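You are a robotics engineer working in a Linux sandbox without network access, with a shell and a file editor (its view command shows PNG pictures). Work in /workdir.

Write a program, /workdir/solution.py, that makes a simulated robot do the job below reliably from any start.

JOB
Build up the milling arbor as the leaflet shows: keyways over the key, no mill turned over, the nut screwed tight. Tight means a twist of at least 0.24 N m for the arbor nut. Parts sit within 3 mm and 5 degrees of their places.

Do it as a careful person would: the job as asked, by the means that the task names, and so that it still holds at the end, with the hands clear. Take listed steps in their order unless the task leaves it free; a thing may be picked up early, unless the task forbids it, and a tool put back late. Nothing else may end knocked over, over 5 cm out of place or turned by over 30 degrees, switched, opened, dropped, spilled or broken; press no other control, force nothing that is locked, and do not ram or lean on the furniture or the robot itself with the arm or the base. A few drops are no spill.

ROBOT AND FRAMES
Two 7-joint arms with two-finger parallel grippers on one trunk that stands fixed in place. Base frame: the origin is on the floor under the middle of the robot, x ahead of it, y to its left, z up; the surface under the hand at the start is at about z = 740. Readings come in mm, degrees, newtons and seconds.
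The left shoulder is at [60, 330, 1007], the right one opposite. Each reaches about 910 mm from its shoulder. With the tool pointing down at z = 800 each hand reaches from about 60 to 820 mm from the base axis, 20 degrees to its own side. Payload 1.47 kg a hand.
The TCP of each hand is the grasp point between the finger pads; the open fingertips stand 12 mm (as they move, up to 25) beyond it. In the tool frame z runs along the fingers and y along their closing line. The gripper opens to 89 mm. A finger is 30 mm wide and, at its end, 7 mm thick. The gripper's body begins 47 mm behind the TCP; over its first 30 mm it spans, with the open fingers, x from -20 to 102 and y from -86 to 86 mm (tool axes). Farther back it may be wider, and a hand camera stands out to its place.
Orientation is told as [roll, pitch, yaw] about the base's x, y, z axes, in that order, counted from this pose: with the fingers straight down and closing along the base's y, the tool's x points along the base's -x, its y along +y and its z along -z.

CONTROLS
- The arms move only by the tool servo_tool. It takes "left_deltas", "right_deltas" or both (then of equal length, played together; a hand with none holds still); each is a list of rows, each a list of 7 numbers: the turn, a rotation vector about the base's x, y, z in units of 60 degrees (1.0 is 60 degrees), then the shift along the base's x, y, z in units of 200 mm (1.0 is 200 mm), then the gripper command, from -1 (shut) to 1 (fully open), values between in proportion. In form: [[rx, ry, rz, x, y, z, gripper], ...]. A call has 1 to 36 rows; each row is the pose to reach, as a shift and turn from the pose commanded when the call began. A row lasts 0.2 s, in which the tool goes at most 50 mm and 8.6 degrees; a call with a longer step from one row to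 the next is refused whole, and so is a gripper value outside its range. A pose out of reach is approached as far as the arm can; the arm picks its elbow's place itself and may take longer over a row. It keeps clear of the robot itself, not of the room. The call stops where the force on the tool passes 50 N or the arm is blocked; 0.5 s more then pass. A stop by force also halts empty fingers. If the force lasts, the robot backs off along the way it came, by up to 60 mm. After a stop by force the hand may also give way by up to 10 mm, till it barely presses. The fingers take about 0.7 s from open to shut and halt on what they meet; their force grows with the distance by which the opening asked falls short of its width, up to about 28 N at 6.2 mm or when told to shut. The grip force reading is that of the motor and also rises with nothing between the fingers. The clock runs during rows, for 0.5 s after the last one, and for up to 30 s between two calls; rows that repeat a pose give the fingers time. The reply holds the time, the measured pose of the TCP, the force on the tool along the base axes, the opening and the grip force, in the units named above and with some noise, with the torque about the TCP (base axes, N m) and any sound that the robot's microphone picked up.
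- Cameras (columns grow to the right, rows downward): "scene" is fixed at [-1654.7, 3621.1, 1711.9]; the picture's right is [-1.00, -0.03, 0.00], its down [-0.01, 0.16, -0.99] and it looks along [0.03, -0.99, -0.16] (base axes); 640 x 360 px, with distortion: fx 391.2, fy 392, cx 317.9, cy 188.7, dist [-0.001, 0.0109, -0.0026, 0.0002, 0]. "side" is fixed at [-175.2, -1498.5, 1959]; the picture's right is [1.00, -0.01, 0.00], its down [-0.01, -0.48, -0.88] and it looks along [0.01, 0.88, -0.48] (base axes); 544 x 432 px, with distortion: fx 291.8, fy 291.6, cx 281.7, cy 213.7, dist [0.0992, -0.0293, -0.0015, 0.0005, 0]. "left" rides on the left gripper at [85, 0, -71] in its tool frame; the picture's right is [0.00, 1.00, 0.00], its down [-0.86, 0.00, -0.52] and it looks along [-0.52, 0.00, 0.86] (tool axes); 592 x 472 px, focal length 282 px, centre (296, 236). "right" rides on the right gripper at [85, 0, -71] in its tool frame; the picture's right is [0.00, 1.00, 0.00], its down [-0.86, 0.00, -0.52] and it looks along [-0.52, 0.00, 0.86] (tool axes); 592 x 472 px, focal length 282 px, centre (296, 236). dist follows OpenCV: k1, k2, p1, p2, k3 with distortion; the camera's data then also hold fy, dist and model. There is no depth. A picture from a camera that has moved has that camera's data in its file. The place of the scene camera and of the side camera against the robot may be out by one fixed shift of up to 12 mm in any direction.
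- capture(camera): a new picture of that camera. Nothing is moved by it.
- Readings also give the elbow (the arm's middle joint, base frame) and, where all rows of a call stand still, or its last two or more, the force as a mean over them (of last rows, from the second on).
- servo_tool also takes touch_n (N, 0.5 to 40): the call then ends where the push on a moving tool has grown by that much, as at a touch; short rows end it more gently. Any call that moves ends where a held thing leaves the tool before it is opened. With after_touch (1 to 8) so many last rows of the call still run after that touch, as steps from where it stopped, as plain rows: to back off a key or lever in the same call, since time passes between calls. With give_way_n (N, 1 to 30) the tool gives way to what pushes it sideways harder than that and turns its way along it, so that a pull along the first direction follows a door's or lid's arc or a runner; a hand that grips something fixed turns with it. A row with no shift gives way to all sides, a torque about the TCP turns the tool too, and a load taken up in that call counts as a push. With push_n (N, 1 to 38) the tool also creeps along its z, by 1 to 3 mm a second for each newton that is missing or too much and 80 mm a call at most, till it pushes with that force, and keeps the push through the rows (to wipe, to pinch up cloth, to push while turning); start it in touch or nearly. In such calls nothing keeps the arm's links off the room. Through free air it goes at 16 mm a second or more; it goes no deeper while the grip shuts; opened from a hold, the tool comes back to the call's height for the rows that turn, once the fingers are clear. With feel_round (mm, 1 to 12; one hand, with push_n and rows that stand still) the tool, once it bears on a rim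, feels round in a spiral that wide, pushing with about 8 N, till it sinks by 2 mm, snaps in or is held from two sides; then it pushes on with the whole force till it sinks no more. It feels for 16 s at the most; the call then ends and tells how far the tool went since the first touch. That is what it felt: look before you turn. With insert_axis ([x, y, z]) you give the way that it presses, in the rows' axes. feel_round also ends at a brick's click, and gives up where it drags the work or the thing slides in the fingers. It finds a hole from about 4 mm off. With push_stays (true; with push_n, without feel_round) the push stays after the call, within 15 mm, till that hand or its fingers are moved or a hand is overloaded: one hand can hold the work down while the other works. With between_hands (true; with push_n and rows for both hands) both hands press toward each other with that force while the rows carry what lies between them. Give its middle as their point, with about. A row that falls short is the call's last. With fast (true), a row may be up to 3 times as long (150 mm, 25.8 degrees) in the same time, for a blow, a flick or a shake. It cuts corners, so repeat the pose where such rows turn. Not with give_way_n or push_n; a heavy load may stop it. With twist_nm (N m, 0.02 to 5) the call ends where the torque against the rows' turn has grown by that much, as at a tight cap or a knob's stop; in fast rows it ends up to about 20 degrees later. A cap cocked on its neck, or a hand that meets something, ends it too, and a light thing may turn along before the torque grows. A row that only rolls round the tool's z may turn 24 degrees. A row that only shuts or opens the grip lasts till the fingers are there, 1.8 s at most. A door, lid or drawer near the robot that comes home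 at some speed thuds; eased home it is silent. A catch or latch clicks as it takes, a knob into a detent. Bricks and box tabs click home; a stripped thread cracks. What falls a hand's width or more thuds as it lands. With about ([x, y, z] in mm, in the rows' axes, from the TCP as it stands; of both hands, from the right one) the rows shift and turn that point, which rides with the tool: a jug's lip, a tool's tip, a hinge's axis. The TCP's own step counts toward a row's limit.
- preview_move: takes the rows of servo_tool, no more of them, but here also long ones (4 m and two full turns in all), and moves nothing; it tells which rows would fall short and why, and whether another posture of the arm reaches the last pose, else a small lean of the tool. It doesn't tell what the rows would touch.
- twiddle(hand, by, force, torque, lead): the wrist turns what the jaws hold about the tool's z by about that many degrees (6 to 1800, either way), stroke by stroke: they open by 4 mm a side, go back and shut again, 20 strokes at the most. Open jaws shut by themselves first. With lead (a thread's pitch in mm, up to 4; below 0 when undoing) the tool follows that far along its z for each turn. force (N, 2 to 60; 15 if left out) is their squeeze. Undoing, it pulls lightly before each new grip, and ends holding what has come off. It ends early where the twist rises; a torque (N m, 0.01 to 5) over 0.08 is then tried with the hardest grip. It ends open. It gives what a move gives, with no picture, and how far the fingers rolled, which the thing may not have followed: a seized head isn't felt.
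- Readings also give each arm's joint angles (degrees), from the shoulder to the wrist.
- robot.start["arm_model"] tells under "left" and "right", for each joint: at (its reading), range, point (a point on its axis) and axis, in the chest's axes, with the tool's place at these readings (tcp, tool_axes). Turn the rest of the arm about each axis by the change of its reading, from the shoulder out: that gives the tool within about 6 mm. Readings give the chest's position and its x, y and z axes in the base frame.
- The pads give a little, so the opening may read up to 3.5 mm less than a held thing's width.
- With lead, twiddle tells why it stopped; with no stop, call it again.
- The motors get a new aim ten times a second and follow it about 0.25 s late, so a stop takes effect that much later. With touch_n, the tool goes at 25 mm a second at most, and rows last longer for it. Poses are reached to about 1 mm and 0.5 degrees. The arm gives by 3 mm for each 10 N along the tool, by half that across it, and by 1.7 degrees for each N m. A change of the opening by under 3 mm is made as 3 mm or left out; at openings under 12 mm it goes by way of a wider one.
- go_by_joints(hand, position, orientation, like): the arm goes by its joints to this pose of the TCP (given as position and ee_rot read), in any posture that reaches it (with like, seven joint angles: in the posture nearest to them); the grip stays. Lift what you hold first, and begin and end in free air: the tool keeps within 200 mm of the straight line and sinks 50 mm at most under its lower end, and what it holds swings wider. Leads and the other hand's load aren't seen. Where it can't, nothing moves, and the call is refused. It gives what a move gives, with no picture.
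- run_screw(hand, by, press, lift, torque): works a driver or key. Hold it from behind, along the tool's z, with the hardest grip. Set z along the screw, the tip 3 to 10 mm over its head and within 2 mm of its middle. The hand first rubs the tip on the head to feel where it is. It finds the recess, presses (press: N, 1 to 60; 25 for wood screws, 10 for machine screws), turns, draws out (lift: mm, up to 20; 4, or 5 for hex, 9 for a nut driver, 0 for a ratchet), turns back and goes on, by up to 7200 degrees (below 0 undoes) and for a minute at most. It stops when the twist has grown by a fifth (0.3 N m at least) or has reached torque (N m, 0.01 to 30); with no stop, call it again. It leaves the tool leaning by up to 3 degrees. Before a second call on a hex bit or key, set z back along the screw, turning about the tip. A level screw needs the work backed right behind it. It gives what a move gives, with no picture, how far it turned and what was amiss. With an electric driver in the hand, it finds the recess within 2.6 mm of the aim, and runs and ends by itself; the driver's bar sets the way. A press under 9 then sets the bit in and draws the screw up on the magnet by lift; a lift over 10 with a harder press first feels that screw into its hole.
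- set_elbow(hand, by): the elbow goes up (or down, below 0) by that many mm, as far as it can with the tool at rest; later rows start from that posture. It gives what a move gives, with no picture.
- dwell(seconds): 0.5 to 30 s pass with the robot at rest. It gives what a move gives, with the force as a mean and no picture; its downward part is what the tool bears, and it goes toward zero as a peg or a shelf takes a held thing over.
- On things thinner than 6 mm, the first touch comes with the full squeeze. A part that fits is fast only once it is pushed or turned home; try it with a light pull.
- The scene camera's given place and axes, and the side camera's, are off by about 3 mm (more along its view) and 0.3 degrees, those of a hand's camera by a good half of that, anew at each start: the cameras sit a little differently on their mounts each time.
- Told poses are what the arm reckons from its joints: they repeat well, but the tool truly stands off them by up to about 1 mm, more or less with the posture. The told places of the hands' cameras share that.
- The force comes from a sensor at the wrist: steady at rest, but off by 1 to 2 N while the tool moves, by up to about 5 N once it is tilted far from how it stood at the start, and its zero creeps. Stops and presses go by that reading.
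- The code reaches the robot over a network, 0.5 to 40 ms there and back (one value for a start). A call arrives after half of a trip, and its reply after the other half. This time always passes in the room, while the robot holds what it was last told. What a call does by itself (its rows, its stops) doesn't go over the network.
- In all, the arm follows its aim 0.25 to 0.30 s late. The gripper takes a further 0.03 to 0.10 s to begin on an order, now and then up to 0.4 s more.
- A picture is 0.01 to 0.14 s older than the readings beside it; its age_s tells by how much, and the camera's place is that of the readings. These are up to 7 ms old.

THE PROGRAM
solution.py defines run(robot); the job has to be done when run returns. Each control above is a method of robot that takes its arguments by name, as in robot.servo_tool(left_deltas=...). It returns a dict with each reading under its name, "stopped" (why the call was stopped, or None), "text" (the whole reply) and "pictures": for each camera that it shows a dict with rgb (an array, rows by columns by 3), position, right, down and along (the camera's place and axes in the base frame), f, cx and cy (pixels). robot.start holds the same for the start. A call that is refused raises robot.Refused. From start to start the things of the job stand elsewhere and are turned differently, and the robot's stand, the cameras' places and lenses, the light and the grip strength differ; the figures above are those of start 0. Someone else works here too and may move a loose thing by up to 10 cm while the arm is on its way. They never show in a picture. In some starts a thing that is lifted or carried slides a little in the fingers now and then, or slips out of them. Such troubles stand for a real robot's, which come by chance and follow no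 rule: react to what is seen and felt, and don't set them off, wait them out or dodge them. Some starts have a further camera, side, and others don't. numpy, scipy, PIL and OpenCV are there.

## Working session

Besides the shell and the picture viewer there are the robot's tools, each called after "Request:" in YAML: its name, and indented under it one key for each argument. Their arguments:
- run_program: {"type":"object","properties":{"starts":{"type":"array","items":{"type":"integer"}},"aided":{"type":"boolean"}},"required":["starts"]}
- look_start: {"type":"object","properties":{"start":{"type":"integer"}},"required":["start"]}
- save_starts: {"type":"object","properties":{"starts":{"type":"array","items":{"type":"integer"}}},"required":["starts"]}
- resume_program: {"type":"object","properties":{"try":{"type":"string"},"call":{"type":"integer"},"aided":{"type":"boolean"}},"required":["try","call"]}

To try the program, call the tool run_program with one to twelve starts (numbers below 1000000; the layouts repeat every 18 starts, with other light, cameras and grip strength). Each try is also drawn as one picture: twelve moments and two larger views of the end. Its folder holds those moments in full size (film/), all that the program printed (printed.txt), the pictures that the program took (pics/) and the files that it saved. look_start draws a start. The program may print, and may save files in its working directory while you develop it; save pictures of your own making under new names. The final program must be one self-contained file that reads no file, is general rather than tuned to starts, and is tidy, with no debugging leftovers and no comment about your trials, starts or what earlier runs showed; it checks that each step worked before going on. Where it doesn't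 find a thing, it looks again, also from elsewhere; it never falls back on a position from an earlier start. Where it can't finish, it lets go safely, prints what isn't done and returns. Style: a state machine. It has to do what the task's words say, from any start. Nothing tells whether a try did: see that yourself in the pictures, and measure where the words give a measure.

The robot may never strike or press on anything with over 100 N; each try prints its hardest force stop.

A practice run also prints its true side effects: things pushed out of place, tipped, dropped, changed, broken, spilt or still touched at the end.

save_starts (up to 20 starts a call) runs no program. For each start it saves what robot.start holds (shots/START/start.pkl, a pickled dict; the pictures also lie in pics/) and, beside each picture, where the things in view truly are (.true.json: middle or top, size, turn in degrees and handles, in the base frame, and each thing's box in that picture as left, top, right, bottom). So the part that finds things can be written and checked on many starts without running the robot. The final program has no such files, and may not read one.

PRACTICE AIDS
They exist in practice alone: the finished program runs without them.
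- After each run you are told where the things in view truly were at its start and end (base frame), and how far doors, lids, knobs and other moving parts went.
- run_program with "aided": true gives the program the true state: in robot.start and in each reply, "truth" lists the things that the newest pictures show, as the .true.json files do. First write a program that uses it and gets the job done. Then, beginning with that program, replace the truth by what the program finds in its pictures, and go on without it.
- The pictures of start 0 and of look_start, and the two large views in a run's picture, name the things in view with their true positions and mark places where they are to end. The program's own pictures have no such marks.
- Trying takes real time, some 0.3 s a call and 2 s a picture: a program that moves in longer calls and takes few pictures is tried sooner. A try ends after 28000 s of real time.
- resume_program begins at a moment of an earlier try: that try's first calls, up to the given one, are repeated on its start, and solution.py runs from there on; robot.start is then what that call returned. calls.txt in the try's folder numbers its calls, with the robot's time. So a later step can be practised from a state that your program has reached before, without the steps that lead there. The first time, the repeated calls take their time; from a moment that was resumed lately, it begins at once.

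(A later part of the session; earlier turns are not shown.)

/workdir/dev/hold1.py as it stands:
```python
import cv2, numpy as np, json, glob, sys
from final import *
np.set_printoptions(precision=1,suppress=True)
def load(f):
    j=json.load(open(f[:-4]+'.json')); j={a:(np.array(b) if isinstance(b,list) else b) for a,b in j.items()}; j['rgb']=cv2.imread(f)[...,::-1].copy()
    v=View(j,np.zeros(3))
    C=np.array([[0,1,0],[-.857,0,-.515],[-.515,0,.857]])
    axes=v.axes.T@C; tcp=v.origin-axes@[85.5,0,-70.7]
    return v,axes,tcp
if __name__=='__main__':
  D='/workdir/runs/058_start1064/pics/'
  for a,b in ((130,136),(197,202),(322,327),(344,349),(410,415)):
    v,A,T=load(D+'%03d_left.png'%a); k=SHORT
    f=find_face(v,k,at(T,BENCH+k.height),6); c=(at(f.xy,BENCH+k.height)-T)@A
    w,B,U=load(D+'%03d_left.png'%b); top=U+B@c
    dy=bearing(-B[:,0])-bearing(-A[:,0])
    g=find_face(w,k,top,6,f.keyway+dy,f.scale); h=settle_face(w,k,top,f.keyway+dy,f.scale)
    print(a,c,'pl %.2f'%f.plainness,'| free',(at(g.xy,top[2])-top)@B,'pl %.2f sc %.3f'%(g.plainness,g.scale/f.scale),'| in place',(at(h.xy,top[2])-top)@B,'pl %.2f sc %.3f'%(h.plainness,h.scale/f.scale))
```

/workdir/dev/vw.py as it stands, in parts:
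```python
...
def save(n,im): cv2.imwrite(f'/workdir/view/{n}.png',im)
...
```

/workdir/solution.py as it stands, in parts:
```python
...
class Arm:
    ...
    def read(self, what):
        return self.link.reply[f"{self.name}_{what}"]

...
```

Request:
run_program:
  starts: [1108,1109,1110,1111,1112,1113,1114,1115,1116,1117,1118,1119]

```text
start 1108: the program ran to its end; ended at 919 s after 427 calls; force stops 0; side effects: none; picture: runs/078_start1108/film.png
truly, at the start (base frame, mm): long collar middle [546.0, 414.0, 748.0], turned -55.0 degrees; side mill middle [664.0, 183.0, 745.0], turned 18.0 degrees; short collar middle [633.0, 328.0, 744.0], turned 70.0 degrees; slab mill middle [632.0, -271.0, 750.0], turned -13.0 degrees; short collar middle [541.0, 311.0, 744.0], turned -18.0 degrees; side mill middle [570.0, -115.0, 745.0], turned -67.0 degrees; long collar middle [639.0, 483.0, 748.0], turned -126.0 degrees; angle mill middle [653.0, -154.0, 745.0], turned -164.0 degrees; short collar middle [682.0, 110.0, 744.0], turned 119.0 degrees; running bush middle [770.0, -149.0, 751.0], turned 3.0 degrees; long collar middle [446.0, 237.0, 748.0], turned 47.0 degrees; arbor nut middle [554.0, 207.0, 747.0], turned 7.0 degrees
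truly, at the end (base frame, mm): side mill middle [590.0, 100.0, 855.0], turned -91.0 degrees; slab mill middle [590.0, 100.0, 831.0], turned -89.0 degrees; side mill middle [590.0, 100.0, 807.0], turned -92.0 degrees; long collar middle [590.0, 100.0, 926.0], turned -91.0 degrees; angle mill middle [590.0, 100.0, 881.0], turned -91.0 degrees; short collar middle [590.0, 100.0, 891.0], turned -89.0 degrees; running bush middle [590.0, 100.0, 907.0], turned -90.0 degrees; arbor nut middle [590.0, 100.0, 941.0], turned 84.0 degrees; cover nut middle [570.0, -580.0, 747.0], turned 90.0 degrees
The arbor is built up and its nut is tightened with 0.30 N m.

start 1109: the program ran to its end; ended at 1135 s after 544 calls; force stops 0; side effects: none; picture: runs/078_start1109/film.png
truly, at the start (base frame, mm): long collar middle [686.0, 9.0, 748.0], turned -53.0 degrees; side mill middle [766.0, -61.0, 745.0], turned -63.0 degrees; short collar middle [587.0, 460.0, 744.0], turned 24.0 degrees; slab mill middle [629.0, -174.0, 750.0], turned -69.0 degrees; short collar middle [692.0, 351.0, 744.0], turned 123.0 degrees; side mill middle [559.0, -304.0, 745.0], turned -26.0 degrees; long collar middle [562.0, 151.0, 748.0], turned -125.0 degrees; angle mill middle [613.0, -8.0, 745.0], turned -8.0 degrees; short collar middle [600.0, 297.0, 744.0], turned 107.0 degrees; running bush middle [405.0, -88.0, 751.0], turned 160.0 degrees; long collar middle [628.0, 230.0, 748.0], turned -139.0 degrees; arbor nut middle [597.0, 370.0, 747.0], turned -88.0 degrees
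truly, at the end (base frame, mm): side mill middle [640.0, 100.0, 855.0], turned -90.0 degrees; short collar middle [640.0, 100.0, 891.0], turned -89.0 degrees; slab mill middle [640.0, 100.0, 831.0], turned -92.0 degrees; side mill middle [640.0, 100.0, 807.0], turned -90.0 degrees; long collar middle [640.0, 100.0, 926.0], turned -90.0 degrees; angle mill middle [640.0, 100.0, 881.0], turned -91.0 degrees; running bush middle [640.0, 100.0, 907.0], turned -91.0 degrees; arbor nut middle [640.0, 100.0, 941.0], turned 69.0 degrees; cover nut middle [620.0, -580.0, 747.0], turned 90.0 degrees
slab mill: the right hand lost its load
slab mill: the left hand lost its load
short collar: the left hand lost its load
side mill: the right hand lost its load
angle mill: the left hand lost its load
The arbor is built up and its nut is tightened with 0.30 N m.

start 1110: the program ran to its end; ended at 961 s after 438 calls; force stops 0; side effects: none; picture: runs/078_start1110/film.png
truly, at the start (base frame, mm): long collar middle [654.0, 338.0, 748.0], turned -99.0 degrees; side mill middle [555.0, 66.0, 745.0], turned 17.0 degrees; short collar middle [713.0, 228.0, 744.0], turned -14.0 degrees; slab mill middle [709.0, -7.0, 750.0], turned 151.0 degrees; short collar middle [709.0, 311.0, 744.0], turned -177.0 degrees; side mill middle [505.0, -216.0, 745.0], turned 178.0 degrees; long collar middle [499.0, 255.0, 748.0], turned 11.0 degrees; angle mill middle [561.0, -121.0, 745.0], turned -16.0 degrees; short collar middle [478.0, 364.0, 744.0], turned -143.0 degrees; running bush middle [691.0, -243.0, 751.0], turned 69.0 degrees; long collar middle [679.0, 415.0, 748.0], turned -142.0 degrees; arbor nut middle [607.0, 255.0, 747.0], turned -100.0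 degrees
truly, at the end (base frame, mm): side mill middle [640.0, 100.0, 855.0], turned -90.0 degrees; slab mill middle [640.0, 100.0, 831.0], turned -91.0 degrees; side mill middle [640.0, 100.0, 807.0], turned -89.0 degrees; angle mill middle [640.0, 100.0, 881.0], turned -90.0 degrees; running bush middle [640.0, 100.0, 907.0], turned -92.0 degrees; long collar middle [640.0, 100.0, 926.0], turned -91.0 degrees; arbor nut middle [640.0, 100.0, 941.0], turned 64.0 degrees; cover nut middle [620.0, -580.0, 747.0], turned 90.0 degrees
long collar: it is not where it was seen
The arbor is built up and its nut is tightened with 0.30 N m.

start 1111: the program ran to its end; ended at 824 s after 365 calls; force stops 0; side effects: none; picture: runs/078_start1111/film.png
truly, at the start (base frame, mm): long collar middle [417.0, 57.0, 748.0], turned -11.0 degrees; side mill middle [483.0, -52.0, 745.0], turned -145.0 degrees; short collar middle [634.0, 313.0, 744.0], turned 46.0 degrees; slab mill middle [477.0, 171.0, 750.0], turned -156.0 degrees; short collar middle [488.0, 246.0, 744.0], turned 70.0 degrees; side mill middle [686.0, -167.0, 745.0], turned -155.0 degrees; long collar middle [674.0, 122.0, 748.0], turned -10.0 degrees; angle mill middle [620.0, -86.0, 745.0], turned -173.0 degrees; short collar middle [444.0, 508.0, 744.0], turned 93.0 degrees; running bush middle [522.0, 87.0, 751.0], turned -158.0 degrees; long collar middle [591.0, 483.0, 748.0], turned 70.0 degrees; arbor nut middle [565.0, 394.0, 747.0], turned -6.0 degrees
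truly, at the end (base frame, mm): side mill middle [590.0, 150.0, 807.0], turned -91.0 degrees; slab mill middle [590.0, 150.0, 831.0], turned -90.0 degrees; side mill middle [590.0, 150.0, 855.0], turned -90.0 degrees; long collar middle [590.0, 150.0, 926.0], turned -89.0 degrees; angle mill middle [590.0, 150.0, 881.0], turned -91.0 degrees; short collar middle [590.0, 150.0, 891.0], turned -89.0 degrees; running bush middle [590.0, 150.0, 907.0], turned -90.0 degrees; arbor nut middle [590.0, 150.0, 941.0], turned 164.0 degrees; cover nut middle [570.0, -530.0, 747.0], turned 90.0 degrees; wear plate middle [560.0, -660.0, 759.0], turned -90.0 degrees; cover nut middle [640.0, -530.0, 747.0], turned 90.0 degrees; plate rest middle [560.0, -660.0, 748.0], turned -90.0 degrees
The arbor is built up and its nut is tightened with 0.30 N m.

start 1112: the program ran to its end; ended at 918 s after 426 calls; force stops 0; side effects: none; picture: runs/078_start1112/film.png
truly, at the start (base frame, mm): long collar middle [713.0, 281.0, 748.0], turned 139.0 degrees; side mill middle [556.0, -431.0, 745.0], turned -22.0 degrees; short collar middle [730.0, 131.0, 744.0], turned -30.0 degrees; slab mill middle [717.0, -412.0, 750.0], turned -163.0 degrees; short collar middle [671.0, 19.0, 744.0], turned -101.0 degrees; side mill middle [376.0, -250.0, 745.0], turned 108.0 degrees; long collar middle [688.0, -44.0, 748.0], turned 172.0 degrees; angle mill middle [596.0, -221.0, 745.0], turned -99.0 degrees; short collar middle [588.0, 65.0, 744.0], turned 36.0 degrees; running bush middle [500.0, -181.0, 751.0], turned -36.0 degrees; long collar middle [378.0, 244.0, 748.0], turned 39.0 degrees; arbor nut middle [468.0, -31.0, 747.0], turned -152.0 degrees
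truly, at the end (base frame, mm): side mill middle [590.0, -50.0, 807.0], turned -88.0 degrees; short collar middle [590.0, -50.0, 891.0], turned -89.0 degrees; slab mill middle [590.0, -50.0, 831.0], turned -90.0 degrees; side mill middle [590.0, -50.0, 855.0], turned -92.0 degrees; long collar middle [590.0, -50.0, 926.0], turned -90.0 degrees; angle mill middle [590.0, -50.0, 881.0], turned -91.0 degrees; running bush middle [590.0, -50.0, 907.0], turned -89.0 degrees; arbor nut middle [590.0, -50.0, 941.0], turned -25.0 degrees
side mill: it is not where it was seen
The arbor is built up and its nut is tightened with 0.30 N m.

start 1113: the program ran to its end; ended at 960 s after 435 calls; force stops 0; side effects: none; picture: runs/078_start1113/film.png
truly, at the start (base frame, mm): long collar middle [357.0, 216.0, 748.0], turned -130.0 degrees; side mill middle [437.0, 176.0, 745.0], turned 3.0 degrees; short collar middle [465.0, 43.0, 744.0], turned 1.0 degrees; slab mill middle [668.0, 37.0, 750.0], turned 88.0 degrees; short collar middle [585.0, 367.0, 744.0], turned -93.0 degrees; side mill middle [702.0, -45.0, 745.0], turned -28.0 degrees; long collar middle [587.0, 118.0, 748.0], turned -157.0 degrees; angle mill middle [418.0, -86.0, 745.0], turned -29.0 degrees; short collar middle [587.0, -147.0, 744.0], turned 71.0 degrees; running bush middle [639.0, -351.0, 751.0], turned -26.0 degrees; long collar middle [641.0, 148.0, 748.0], turned 103.0 degrees; arbor nut middle [728.0, 64.0, 747.0], turned -49.0 degrees
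truly, at the end (base frame, mm): long collar middle [590.0, 0.0, 926.0], turned -89.0 degrees; side mill middle [590.0, 0.0, 807.0], turned -92.0 degrees; slab mill middle [590.0, 0.0, 831.0], turned -90.0 degrees; short collar middle [590.0, 0.0, 891.0], turned -89.0 degrees; side mill middle [590.0, 0.0, 855.0], turned -92.0 degrees; angle mill middle [590.0, 0.0, 881.0], turned -91.0 degrees; running bush middle [590.0, 0.0, 907.0], turned -88.0 degrees; arbor nut middle [590.0, 0.0, 941.0], turned 156.0 degrees
The arbor is built up and its nut is tightened with 0.30 N m.

start 1114: the program ran to its end; ended at 1219 s after 610 calls; force stops 0; side effects: none; picture: runs/078_start1114/film.png
truly, at the start (base frame, mm): long collar middle [669.0, 93.0, 748.0], turned -130.0 degrees; side mill middle [459.0, 74.0, 745.0], turned 93.0 degrees; short collar middle [752.0, 245.0, 744.0], turned -46.0 degrees; slab mill middle [569.0, 23.0, 750.0], turned 88.0 degrees; short collar middle [615.0, 419.0, 744.0], turned -96.0 degrees; side mill middle [653.0, -132.0, 745.0], turned 7.0 degrees; long collar middle [675.0, 176.0, 748.0], turned -85.0 degrees; angle mill middle [749.0, 131.0, 745.0], turned -60.0 degrees; short collar middle [457.0, 251.0, 744.0], turned 47.0 degrees; running bush middle [684.0, -240.0, 751.0], turned 31.0 degrees; long collar middle [638.0, 305.0, 748.0], turned -149.0 degrees; arbor nut middle [460.0, 376.0, 747.0], turned 23.0 degrees
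truly, at the end (base frame, mm): side mill middle [590.0, 150.0, 807.0], turned -91.0 degrees; short collar middle [590.0, 150.0, 891.0], turned -90.0 degrees; slab mill middle [590.0, 150.0, 831.0], turned -91.0 degrees; side mill middle [590.0, 150.0, 855.0], turned -91.0 degrees; long collar middle [590.0, 150.0, 926.0], turned -89.0 degrees; angle mill middle [590.0, 150.0, 881.0], turned -93.0 degrees; running bush middle [590.0, 150.0, 907.0], turned -89.0 degrees; arbor nut middle [590.0, 150.0, 941.0], turned -172.0 degrees; cover nut middle [570.0, -530.0, 747.0], turned 90.0 degrees; wear plate middle [560.0, -660.0, 759.0], turned -90.0 degrees; cover nut middle [640.0, -530.0, 747.0], turned 90.0 degrees; plate rest middle [560.0, -660.0, 748.0], turned -90.0 degrees
side mill: the left hand lost its load
side mill: the left hand lost its load
side mill: the right hand lost its load
angle mill: the fingers did not get it
angle mill: the left hand lost its load
short collar: it is not where it was seen
running bush: the right hand lost its load
The arbor is built up and its nut is tightened with 0.30 N m.

start 1115: the program ran to its end; ended at 1007 s after 462 calls; force stops 0; side effects: none; picture: runs/078_start1115/film.png
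truly, at the start (base frame, mm): long collar middle [537.0, 103.0, 748.0], turned 119.0 degrees; side mill middle [644.0, 37.0, 745.0], turned -159.0 degrees; short collar middle [790.0, -47.0, 744.0], turned 155.0 degrees; slab mill middle [520.0, -126.0, 750.0], turned 125.0 degrees; short collar middle [704.0, -38.0, 744.0], turned -31.0 degrees; side mill middle [761.0, -262.0, 745.0], turned -134.0 degrees; long collar middle [596.0, 301.0, 748.0], turned -117.0 degrees; angle mill middle [499.0, -357.0, 745.0], turned 92.0 degrees; short collar middle [516.0, -14.0, 744.0], turned 18.0 degrees; running bush middle [593.0, -227.0, 751.0], turned -3.0 degrees; long collar middle [666.0, 111.0, 748.0], turned -150.0 degrees; arbor nut middle [485.0, 121.0, 747.0], turned 89.0 degrees
truly, at the end (base frame, mm): side mill middle [640.0, -100.0, 807.0], turned -87.0 degrees; slab mill middle [640.0, -100.0, 831.0], turned -88.0 degrees; side mill middle [640.0, -100.0, 855.0], turned -90.0 degrees; long collar middle [640.0, -100.0, 926.0], turned -89.0 degrees; angle mill middle [640.0, -100.0, 881.0], turned -91.0 degrees; running bush middle [640.0, -100.0, 907.0], turned -90.0 degrees; arbor nut middle [640.0, -100.0, 941.0], turned -59.0 degrees
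short collar: it is not where it was seen
short collar: the fingers have no room beside it
The arbor is built up and its nut is tightened with 0.30 N m.

start 1116: the program ran to its end; ended at 950 s after 423 calls; force stops 0; side effects: none; picture: runs/078_start1116/film.png
truly, at the start (base frame, mm): long collar middle [701.0, 177.0, 748.0], turned 25.0 degrees; side mill middle [718.0, -254.0, 745.0], turned -160.0 degrees; short collar middle [436.0, 153.0, 744.0], turned 65.0 degrees; slab mill middle [446.0, -62.0, 750.0], turned 153.0 degrees; short collar middle [498.0, 34.0, 744.0], turned -45.0 degrees; side mill middle [731.0, -168.0, 745.0], turned 152.0 degrees; long collar middle [507.0, 94.0, 748.0], turned -115.0 degrees; angle mill middle [652.0, -143.0, 745.0], turned -175.0 degrees; short collar middle [723.0, 7.0, 744.0], turned -46.0 degrees; running bush middle [645.0, -421.0, 751.0], turned -14.0 degrees; long collar middle [771.0, 322.0, 748.0], turned -4.0 degrees; arbor nut middle [602.0, 192.0, 747.0], turned -124.0 degrees
truly, at the end (base frame, mm): side mill middle [590.0, 0.0, 807.0], turned -92.0 degrees; slab mill middle [590.0, 0.0, 831.0], turned -90.0 degrees; side mill middle [590.0, 0.0, 855.0], turned -90.0 degrees; angle mill middle [590.0, 0.0, 881.0], turned -92.0 degrees; running bush middle [590.0, 0.0, 907.0], turned -90.0 degrees; long collar middle [590.0, 0.0, 926.0], turned -89.0 degrees; arbor nut middle [590.0, 0.0, 941.0], turned 33.0 degrees
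short collar: it is not where it was seen
The arbor is built up and its nut is tightened with 0.30 N m.

start 1117: the program ran to its end; ended at 980 s after 472 calls; force stops 0; side effects: none; picture: runs/078_start1117/film.png
truly, at the start (base frame, mm): long collar middle [416.0, 366.0, 748.0], turned -177.0 degrees; side mill middle [661.0, 299.0, 745.0], turned 5.0 degrees; short collar middle [673.0, 151.0, 744.0], turned 144.0 degrees; slab mill middle [554.0, -4.0, 750.0], turned 71.0 degrees; short collar middle [745.0, 490.0, 744.0], turned -146.0 degrees; side mill middle [723.0, 64.0, 745.0], turned -137.0 degrees; long collar middle [734.0, 369.0, 748.0], turned 96.0 degrees; angle mill middle [462.0, 209.0, 745.0], turned 37.0 degrees; short collar middle [555.0, 270.0, 744.0], turned 25.0 degrees; running bush middle [647.0, 48.0, 751.0], turned 76.0 degrees; long collar middle [642.0, 446.0, 748.0], turned 102.0 degrees; arbor nut middle [470.0, 485.0, 747.0], turned -131.0 degrees
truly, at the end (base frame, mm): side mill middle [590.0, 150.0, 807.0], turned -89.0 degrees; short collar middle [590.0, 150.0, 891.0], turned -90.0 degrees; slab mill middle [590.0, 150.0, 831.0], turned -91.0 degrees; side mill middle [590.0, 150.0, 855.0], turned -92.0 degrees; long collar middle [590.0, 150.0, 926.0], turned -90.0 degrees; angle mill middle [590.0, 150.0, 881.0], turned -90.0 degrees; running bush middle [590.0, 150.0, 907.0], turned -89.0 degrees; arbor nut middle [590.0, 150.0, 941.0], turned 41.0 degrees; cover nut middle [570.0, -530.0, 747.0], turned 90.0 degrees; wear plate middle [560.0, -660.0, 759.0], turned -90.0 degrees; cover nut middle [640.0, -530.0, 747.0], turned 90.0 degrees; plate rest middle [560.0, -660.0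, 748.0], turned -90.0 degrees
side mill: the left hand lost its load
angle mill: the left hand lost its load
The arbor is built up and its nut is tightened with 0.30 N m.

start 1118: the program ran to its end; ended at 1039 s after 470 calls; force stops 0; side effects: none; picture: runs/078_start1118/film.png
truly, at the start (base frame, mm): long collar middle [707.0, 311.0, 748.0], turned 37.0 degrees; side mill middle [714.0, -61.0, 745.0], turned 100.0 degrees; short collar middle [482.0, 69.0, 744.0], turned -128.0 degrees; slab mill middle [449.0, -3.0, 750.0], turned 52.0 degrees; short collar middle [386.0, 48.0, 744.0], turned 143.0 degrees; side mill middle [694.0, -401.0, 745.0], turned -85.0 degrees; long collar middle [714.0, 125.0, 748.0], turned 0.0 degrees; angle mill middle [516.0, -120.0, 745.0], turned -150.0 degrees; short collar middle [781.0, 256.0, 744.0], turned -17.0 degrees; running bush middle [545.0, -411.0, 751.0], turned -23.0 degrees; long collar middle [490.0, 352.0, 748.0], turned 96.0 degrees; arbor nut middle [622.0, 185.0, 747.0], turned -147.0 degrees
truly, at the end (base frame, mm): side mill middle [590.0, 0.0, 855.0], turned -90.0 degrees; slab mill middle [590.0, 0.0, 831.0], turned -91.0 degrees; side mill middle [590.0, 0.0, 807.0], turned -88.0 degrees; long collar middle [590.0, 0.0, 926.0], turned -90.0 degrees; angle mill middle [590.0, 0.0, 881.0], turned -91.0 degrees; running bush middle [590.0, 0.0, 907.0], turned -89.0 degrees; arbor nut middle [590.0, 0.0, 941.0], turned 20.0 degrees
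long collar: the left hand lost its load
long collar: it is not where it was seen
long collar: the left hand lost its load
The arbor is built up and its nut is tightened with 0.30 N m.

start 1119: the program ran to its end; ended at 1013 s after 481 calls; force stops 0; side effects: none; picture: runs/078_start1119/film.png
truly, at the start (base frame, mm): long collar middle [455.0, -117.0, 748.0], turned 117.0 degrees; side mill middle [768.0, -408.0, 745.0], turned 84.0 degrees; short collar middle [738.0, 166.0, 744.0], turned -20.0 degrees; slab mill middle [591.0, -330.0, 750.0], turned 48.0 degrees; short collar middle [544.0, 223.0, 744.0], turned -20.0 degrees; side mill middle [431.0, -366.0, 745.0], turned 50.0 degrees; long collar middle [544.0, 292.0, 748.0], turned 110.0 degrees; angle mill middle [487.0, -238.0, 745.0], turned 92.0 degrees; short collar middle [708.0, -60.0, 744.0], turned 151.0 degrees; running bush middle [611.0, -227.0, 751.0], turned 160.0 degrees; long collar middle [452.0, 91.0, 748.0], turned -94.0 degrees; arbor nut middle [671.0, 303.0, 747.0], turned -65.0 degrees
truly, at the end (base frame, mm): side mill middle [590.0, -50.0, 855.0], turned -91.0 degrees; short collar middle [590.0, -50.0, 891.0], turned -89.0 degrees; slab mill middle [590.0, -50.0, 831.0], turned -89.0 degrees; side mill middle [590.0, -50.0, 807.0], turned -89.0 degrees; long collar middle [590.0, -50.0, 926.0], turned -89.0 degrees; angle mill middle [590.0, -50.0, 881.0], turned -91.0 degrees; running bush middle [590.0, -50.0, 907.0], turned -90.0 degrees; arbor nut middle [590.0, -50.0, 941.0], turned 108.0 degrees
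slab mill: the right hand lost its load
long collar: the left hand lost its load
arbor nut: the left hand lost its load
The arbor is built up and its nut is tightened with 0.30 N m.
```

```bash
cd /workdir/dev; cat > mont.py <<'EOF'
from hold1 import *
import os
from PIL import Image, ImageDraw, ImageEnhance
Ds=sorted(glob.glob('/workdir/runs/%s_*'%sys.argv[1]))
W=Image.new('RGB',(250*6,470*2))
for i,D in enumerate(Ds):
    f=sorted([f for f in glob.glob(D+'/pics/*.png') if f.endswith(('left.png','right.png'))], key=lambda f:int(os.path.basename(f).split('_')[0]))[-1]
    m=Image.open(f).crop((296-45,150,296+45,319)).resize((250,470),Image.BICUBIC)
    m=ImageEnhance.Brightness(m).enhance(105/np.mean(m)); ImageDraw.Draw(m).text((4,4),D[-4:],fill='white')
    W.paste(m,(250*(i%6),470*(i//6)))
W.save('v_%s.png'%sys.argv[1])
EOF
python mont.py 078
```

```text
(no output)
```

View /workdir/dev/v_078.png

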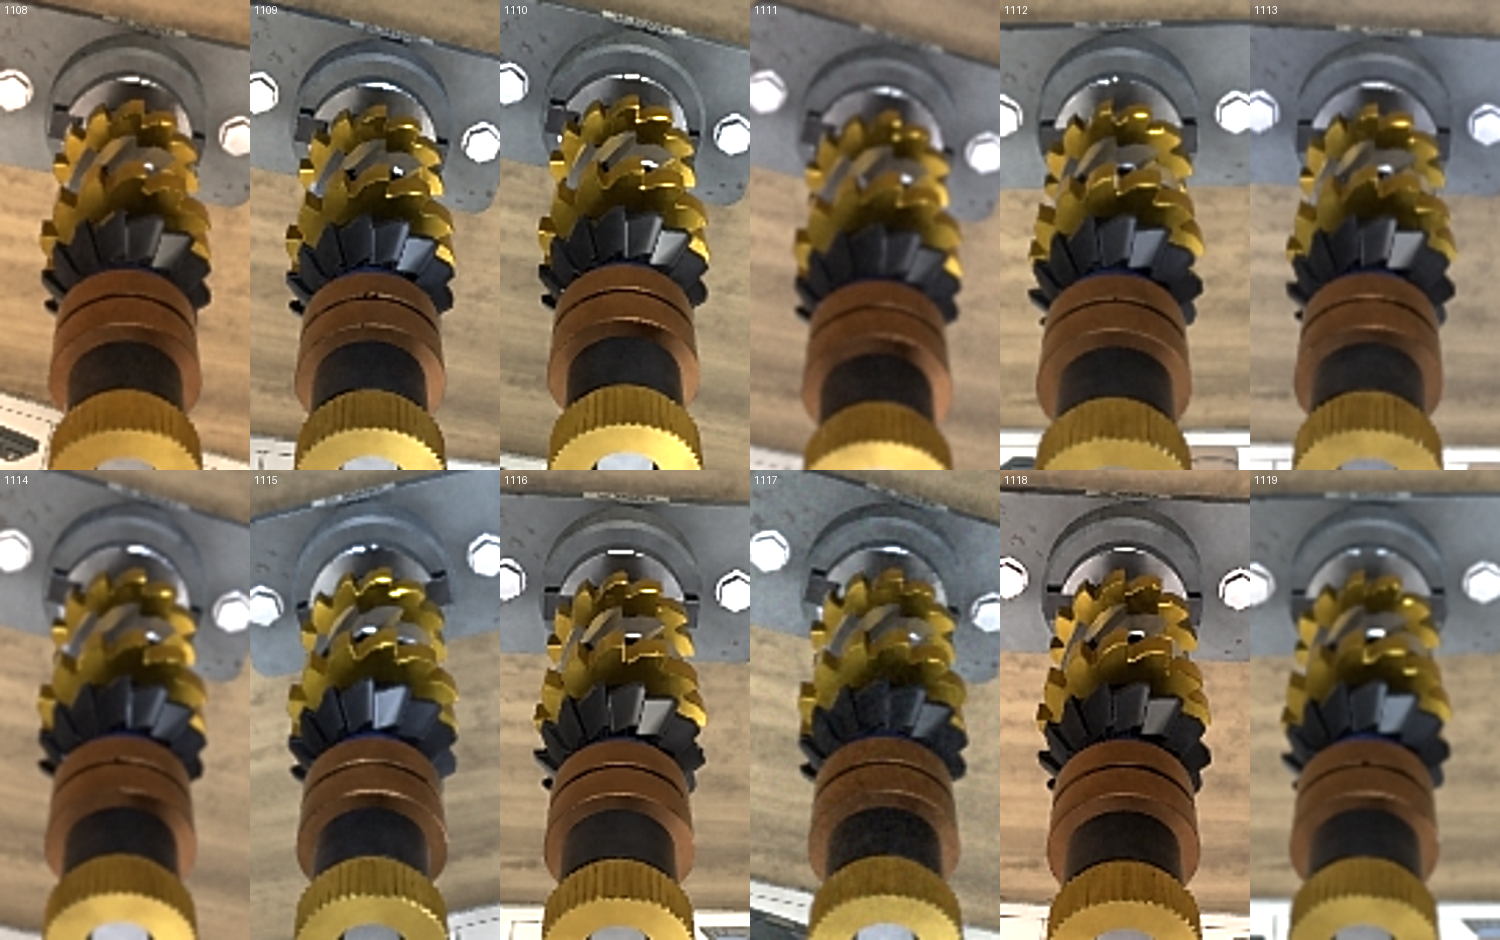

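```bash
cd /workdir; md5sum solution.py runs/078_start1119/solution.py; grep -n "^import\|^from" solution.py; grep -nE "open\(|pickle|truth|imread|imwrite|TODO|debug|trial|earlier|\.save|\.load" solution.py; python - <<'EOF'
import ast,re
s=open('/workdir/solution.py').read(); t=ast.parse(s)
names=[n.name for n in ast.walk(t) if isinstance(n,(ast.FunctionDef,ast.ClassDef))]+[x.id for n in t.body if isinstance(n,ast.Assign) for x in n.targets if isinstance(x,ast.Name)]
print('unused:',[n for n in names if len(re.findall(r'\b'+n+r'\b',s))<2])
EOF
sed -n '/def start_nut/,/def recover/p' solution.py
```

```text
90b458fbffba25acecebc223d52a3270  solution.py
90b458fbffba25acecebc223d52a3270  runs/078_start1119/solution.py
6:from collections import Counter
7:from dataclasses import dataclass, replace
9:import cv2
10:import numpy as np
11:from scipy import ndimage, optimize
12:from scipy.spatial.transform import Rotation
unused: []
    def start_nut(self):
        """Turn the nut onto the thread under a light push, and try with a light pull whether it has caught."""
        arm = self.arm
        arm.go(*self.aim(TIP + 6), 0)
        arm.shift(-14 * UP, step=1.5, touch_n=4)
        if abs(self.bottom - TIP + 1) > 6:
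            raise Stuck("it does not meet the thread")
        arm.shift(np.zeros(3), turn=-FIRST_TURN, push_n=5)
        bottom = self.bottom
        arm.shift(14 * UP, step=1, touch_n=9)
        if self.bottom > bottom + 3:
            raise Stuck("it has not caught the thread")
        return self.run_down

    def run_down(self):
        """Turn the nut lightly until it meets the stack."""
        self.hold = None
        if any(self.spin(by) for by in (540, 720, 720, 720, 720)):
            return self.tighten
        raise Stuck("it does not run down the thread")

    def tighten(self):
        """Turn the nut in brisk strokes, as a lasting twist would drag the collars round."""
        self.twist = next((twist for twist in PROOF_TWISTS if self.wring(twist)), 0.0)
        if not self.twist:
            return self.run_down
        self.wring(GREATEST_TWIST)      # the hand springs back from a stop, so the fingers slide through this one
        self.arm.go(at(self.arm.position, CLEAR_Z))
        return self.check

    def recover(self):
```

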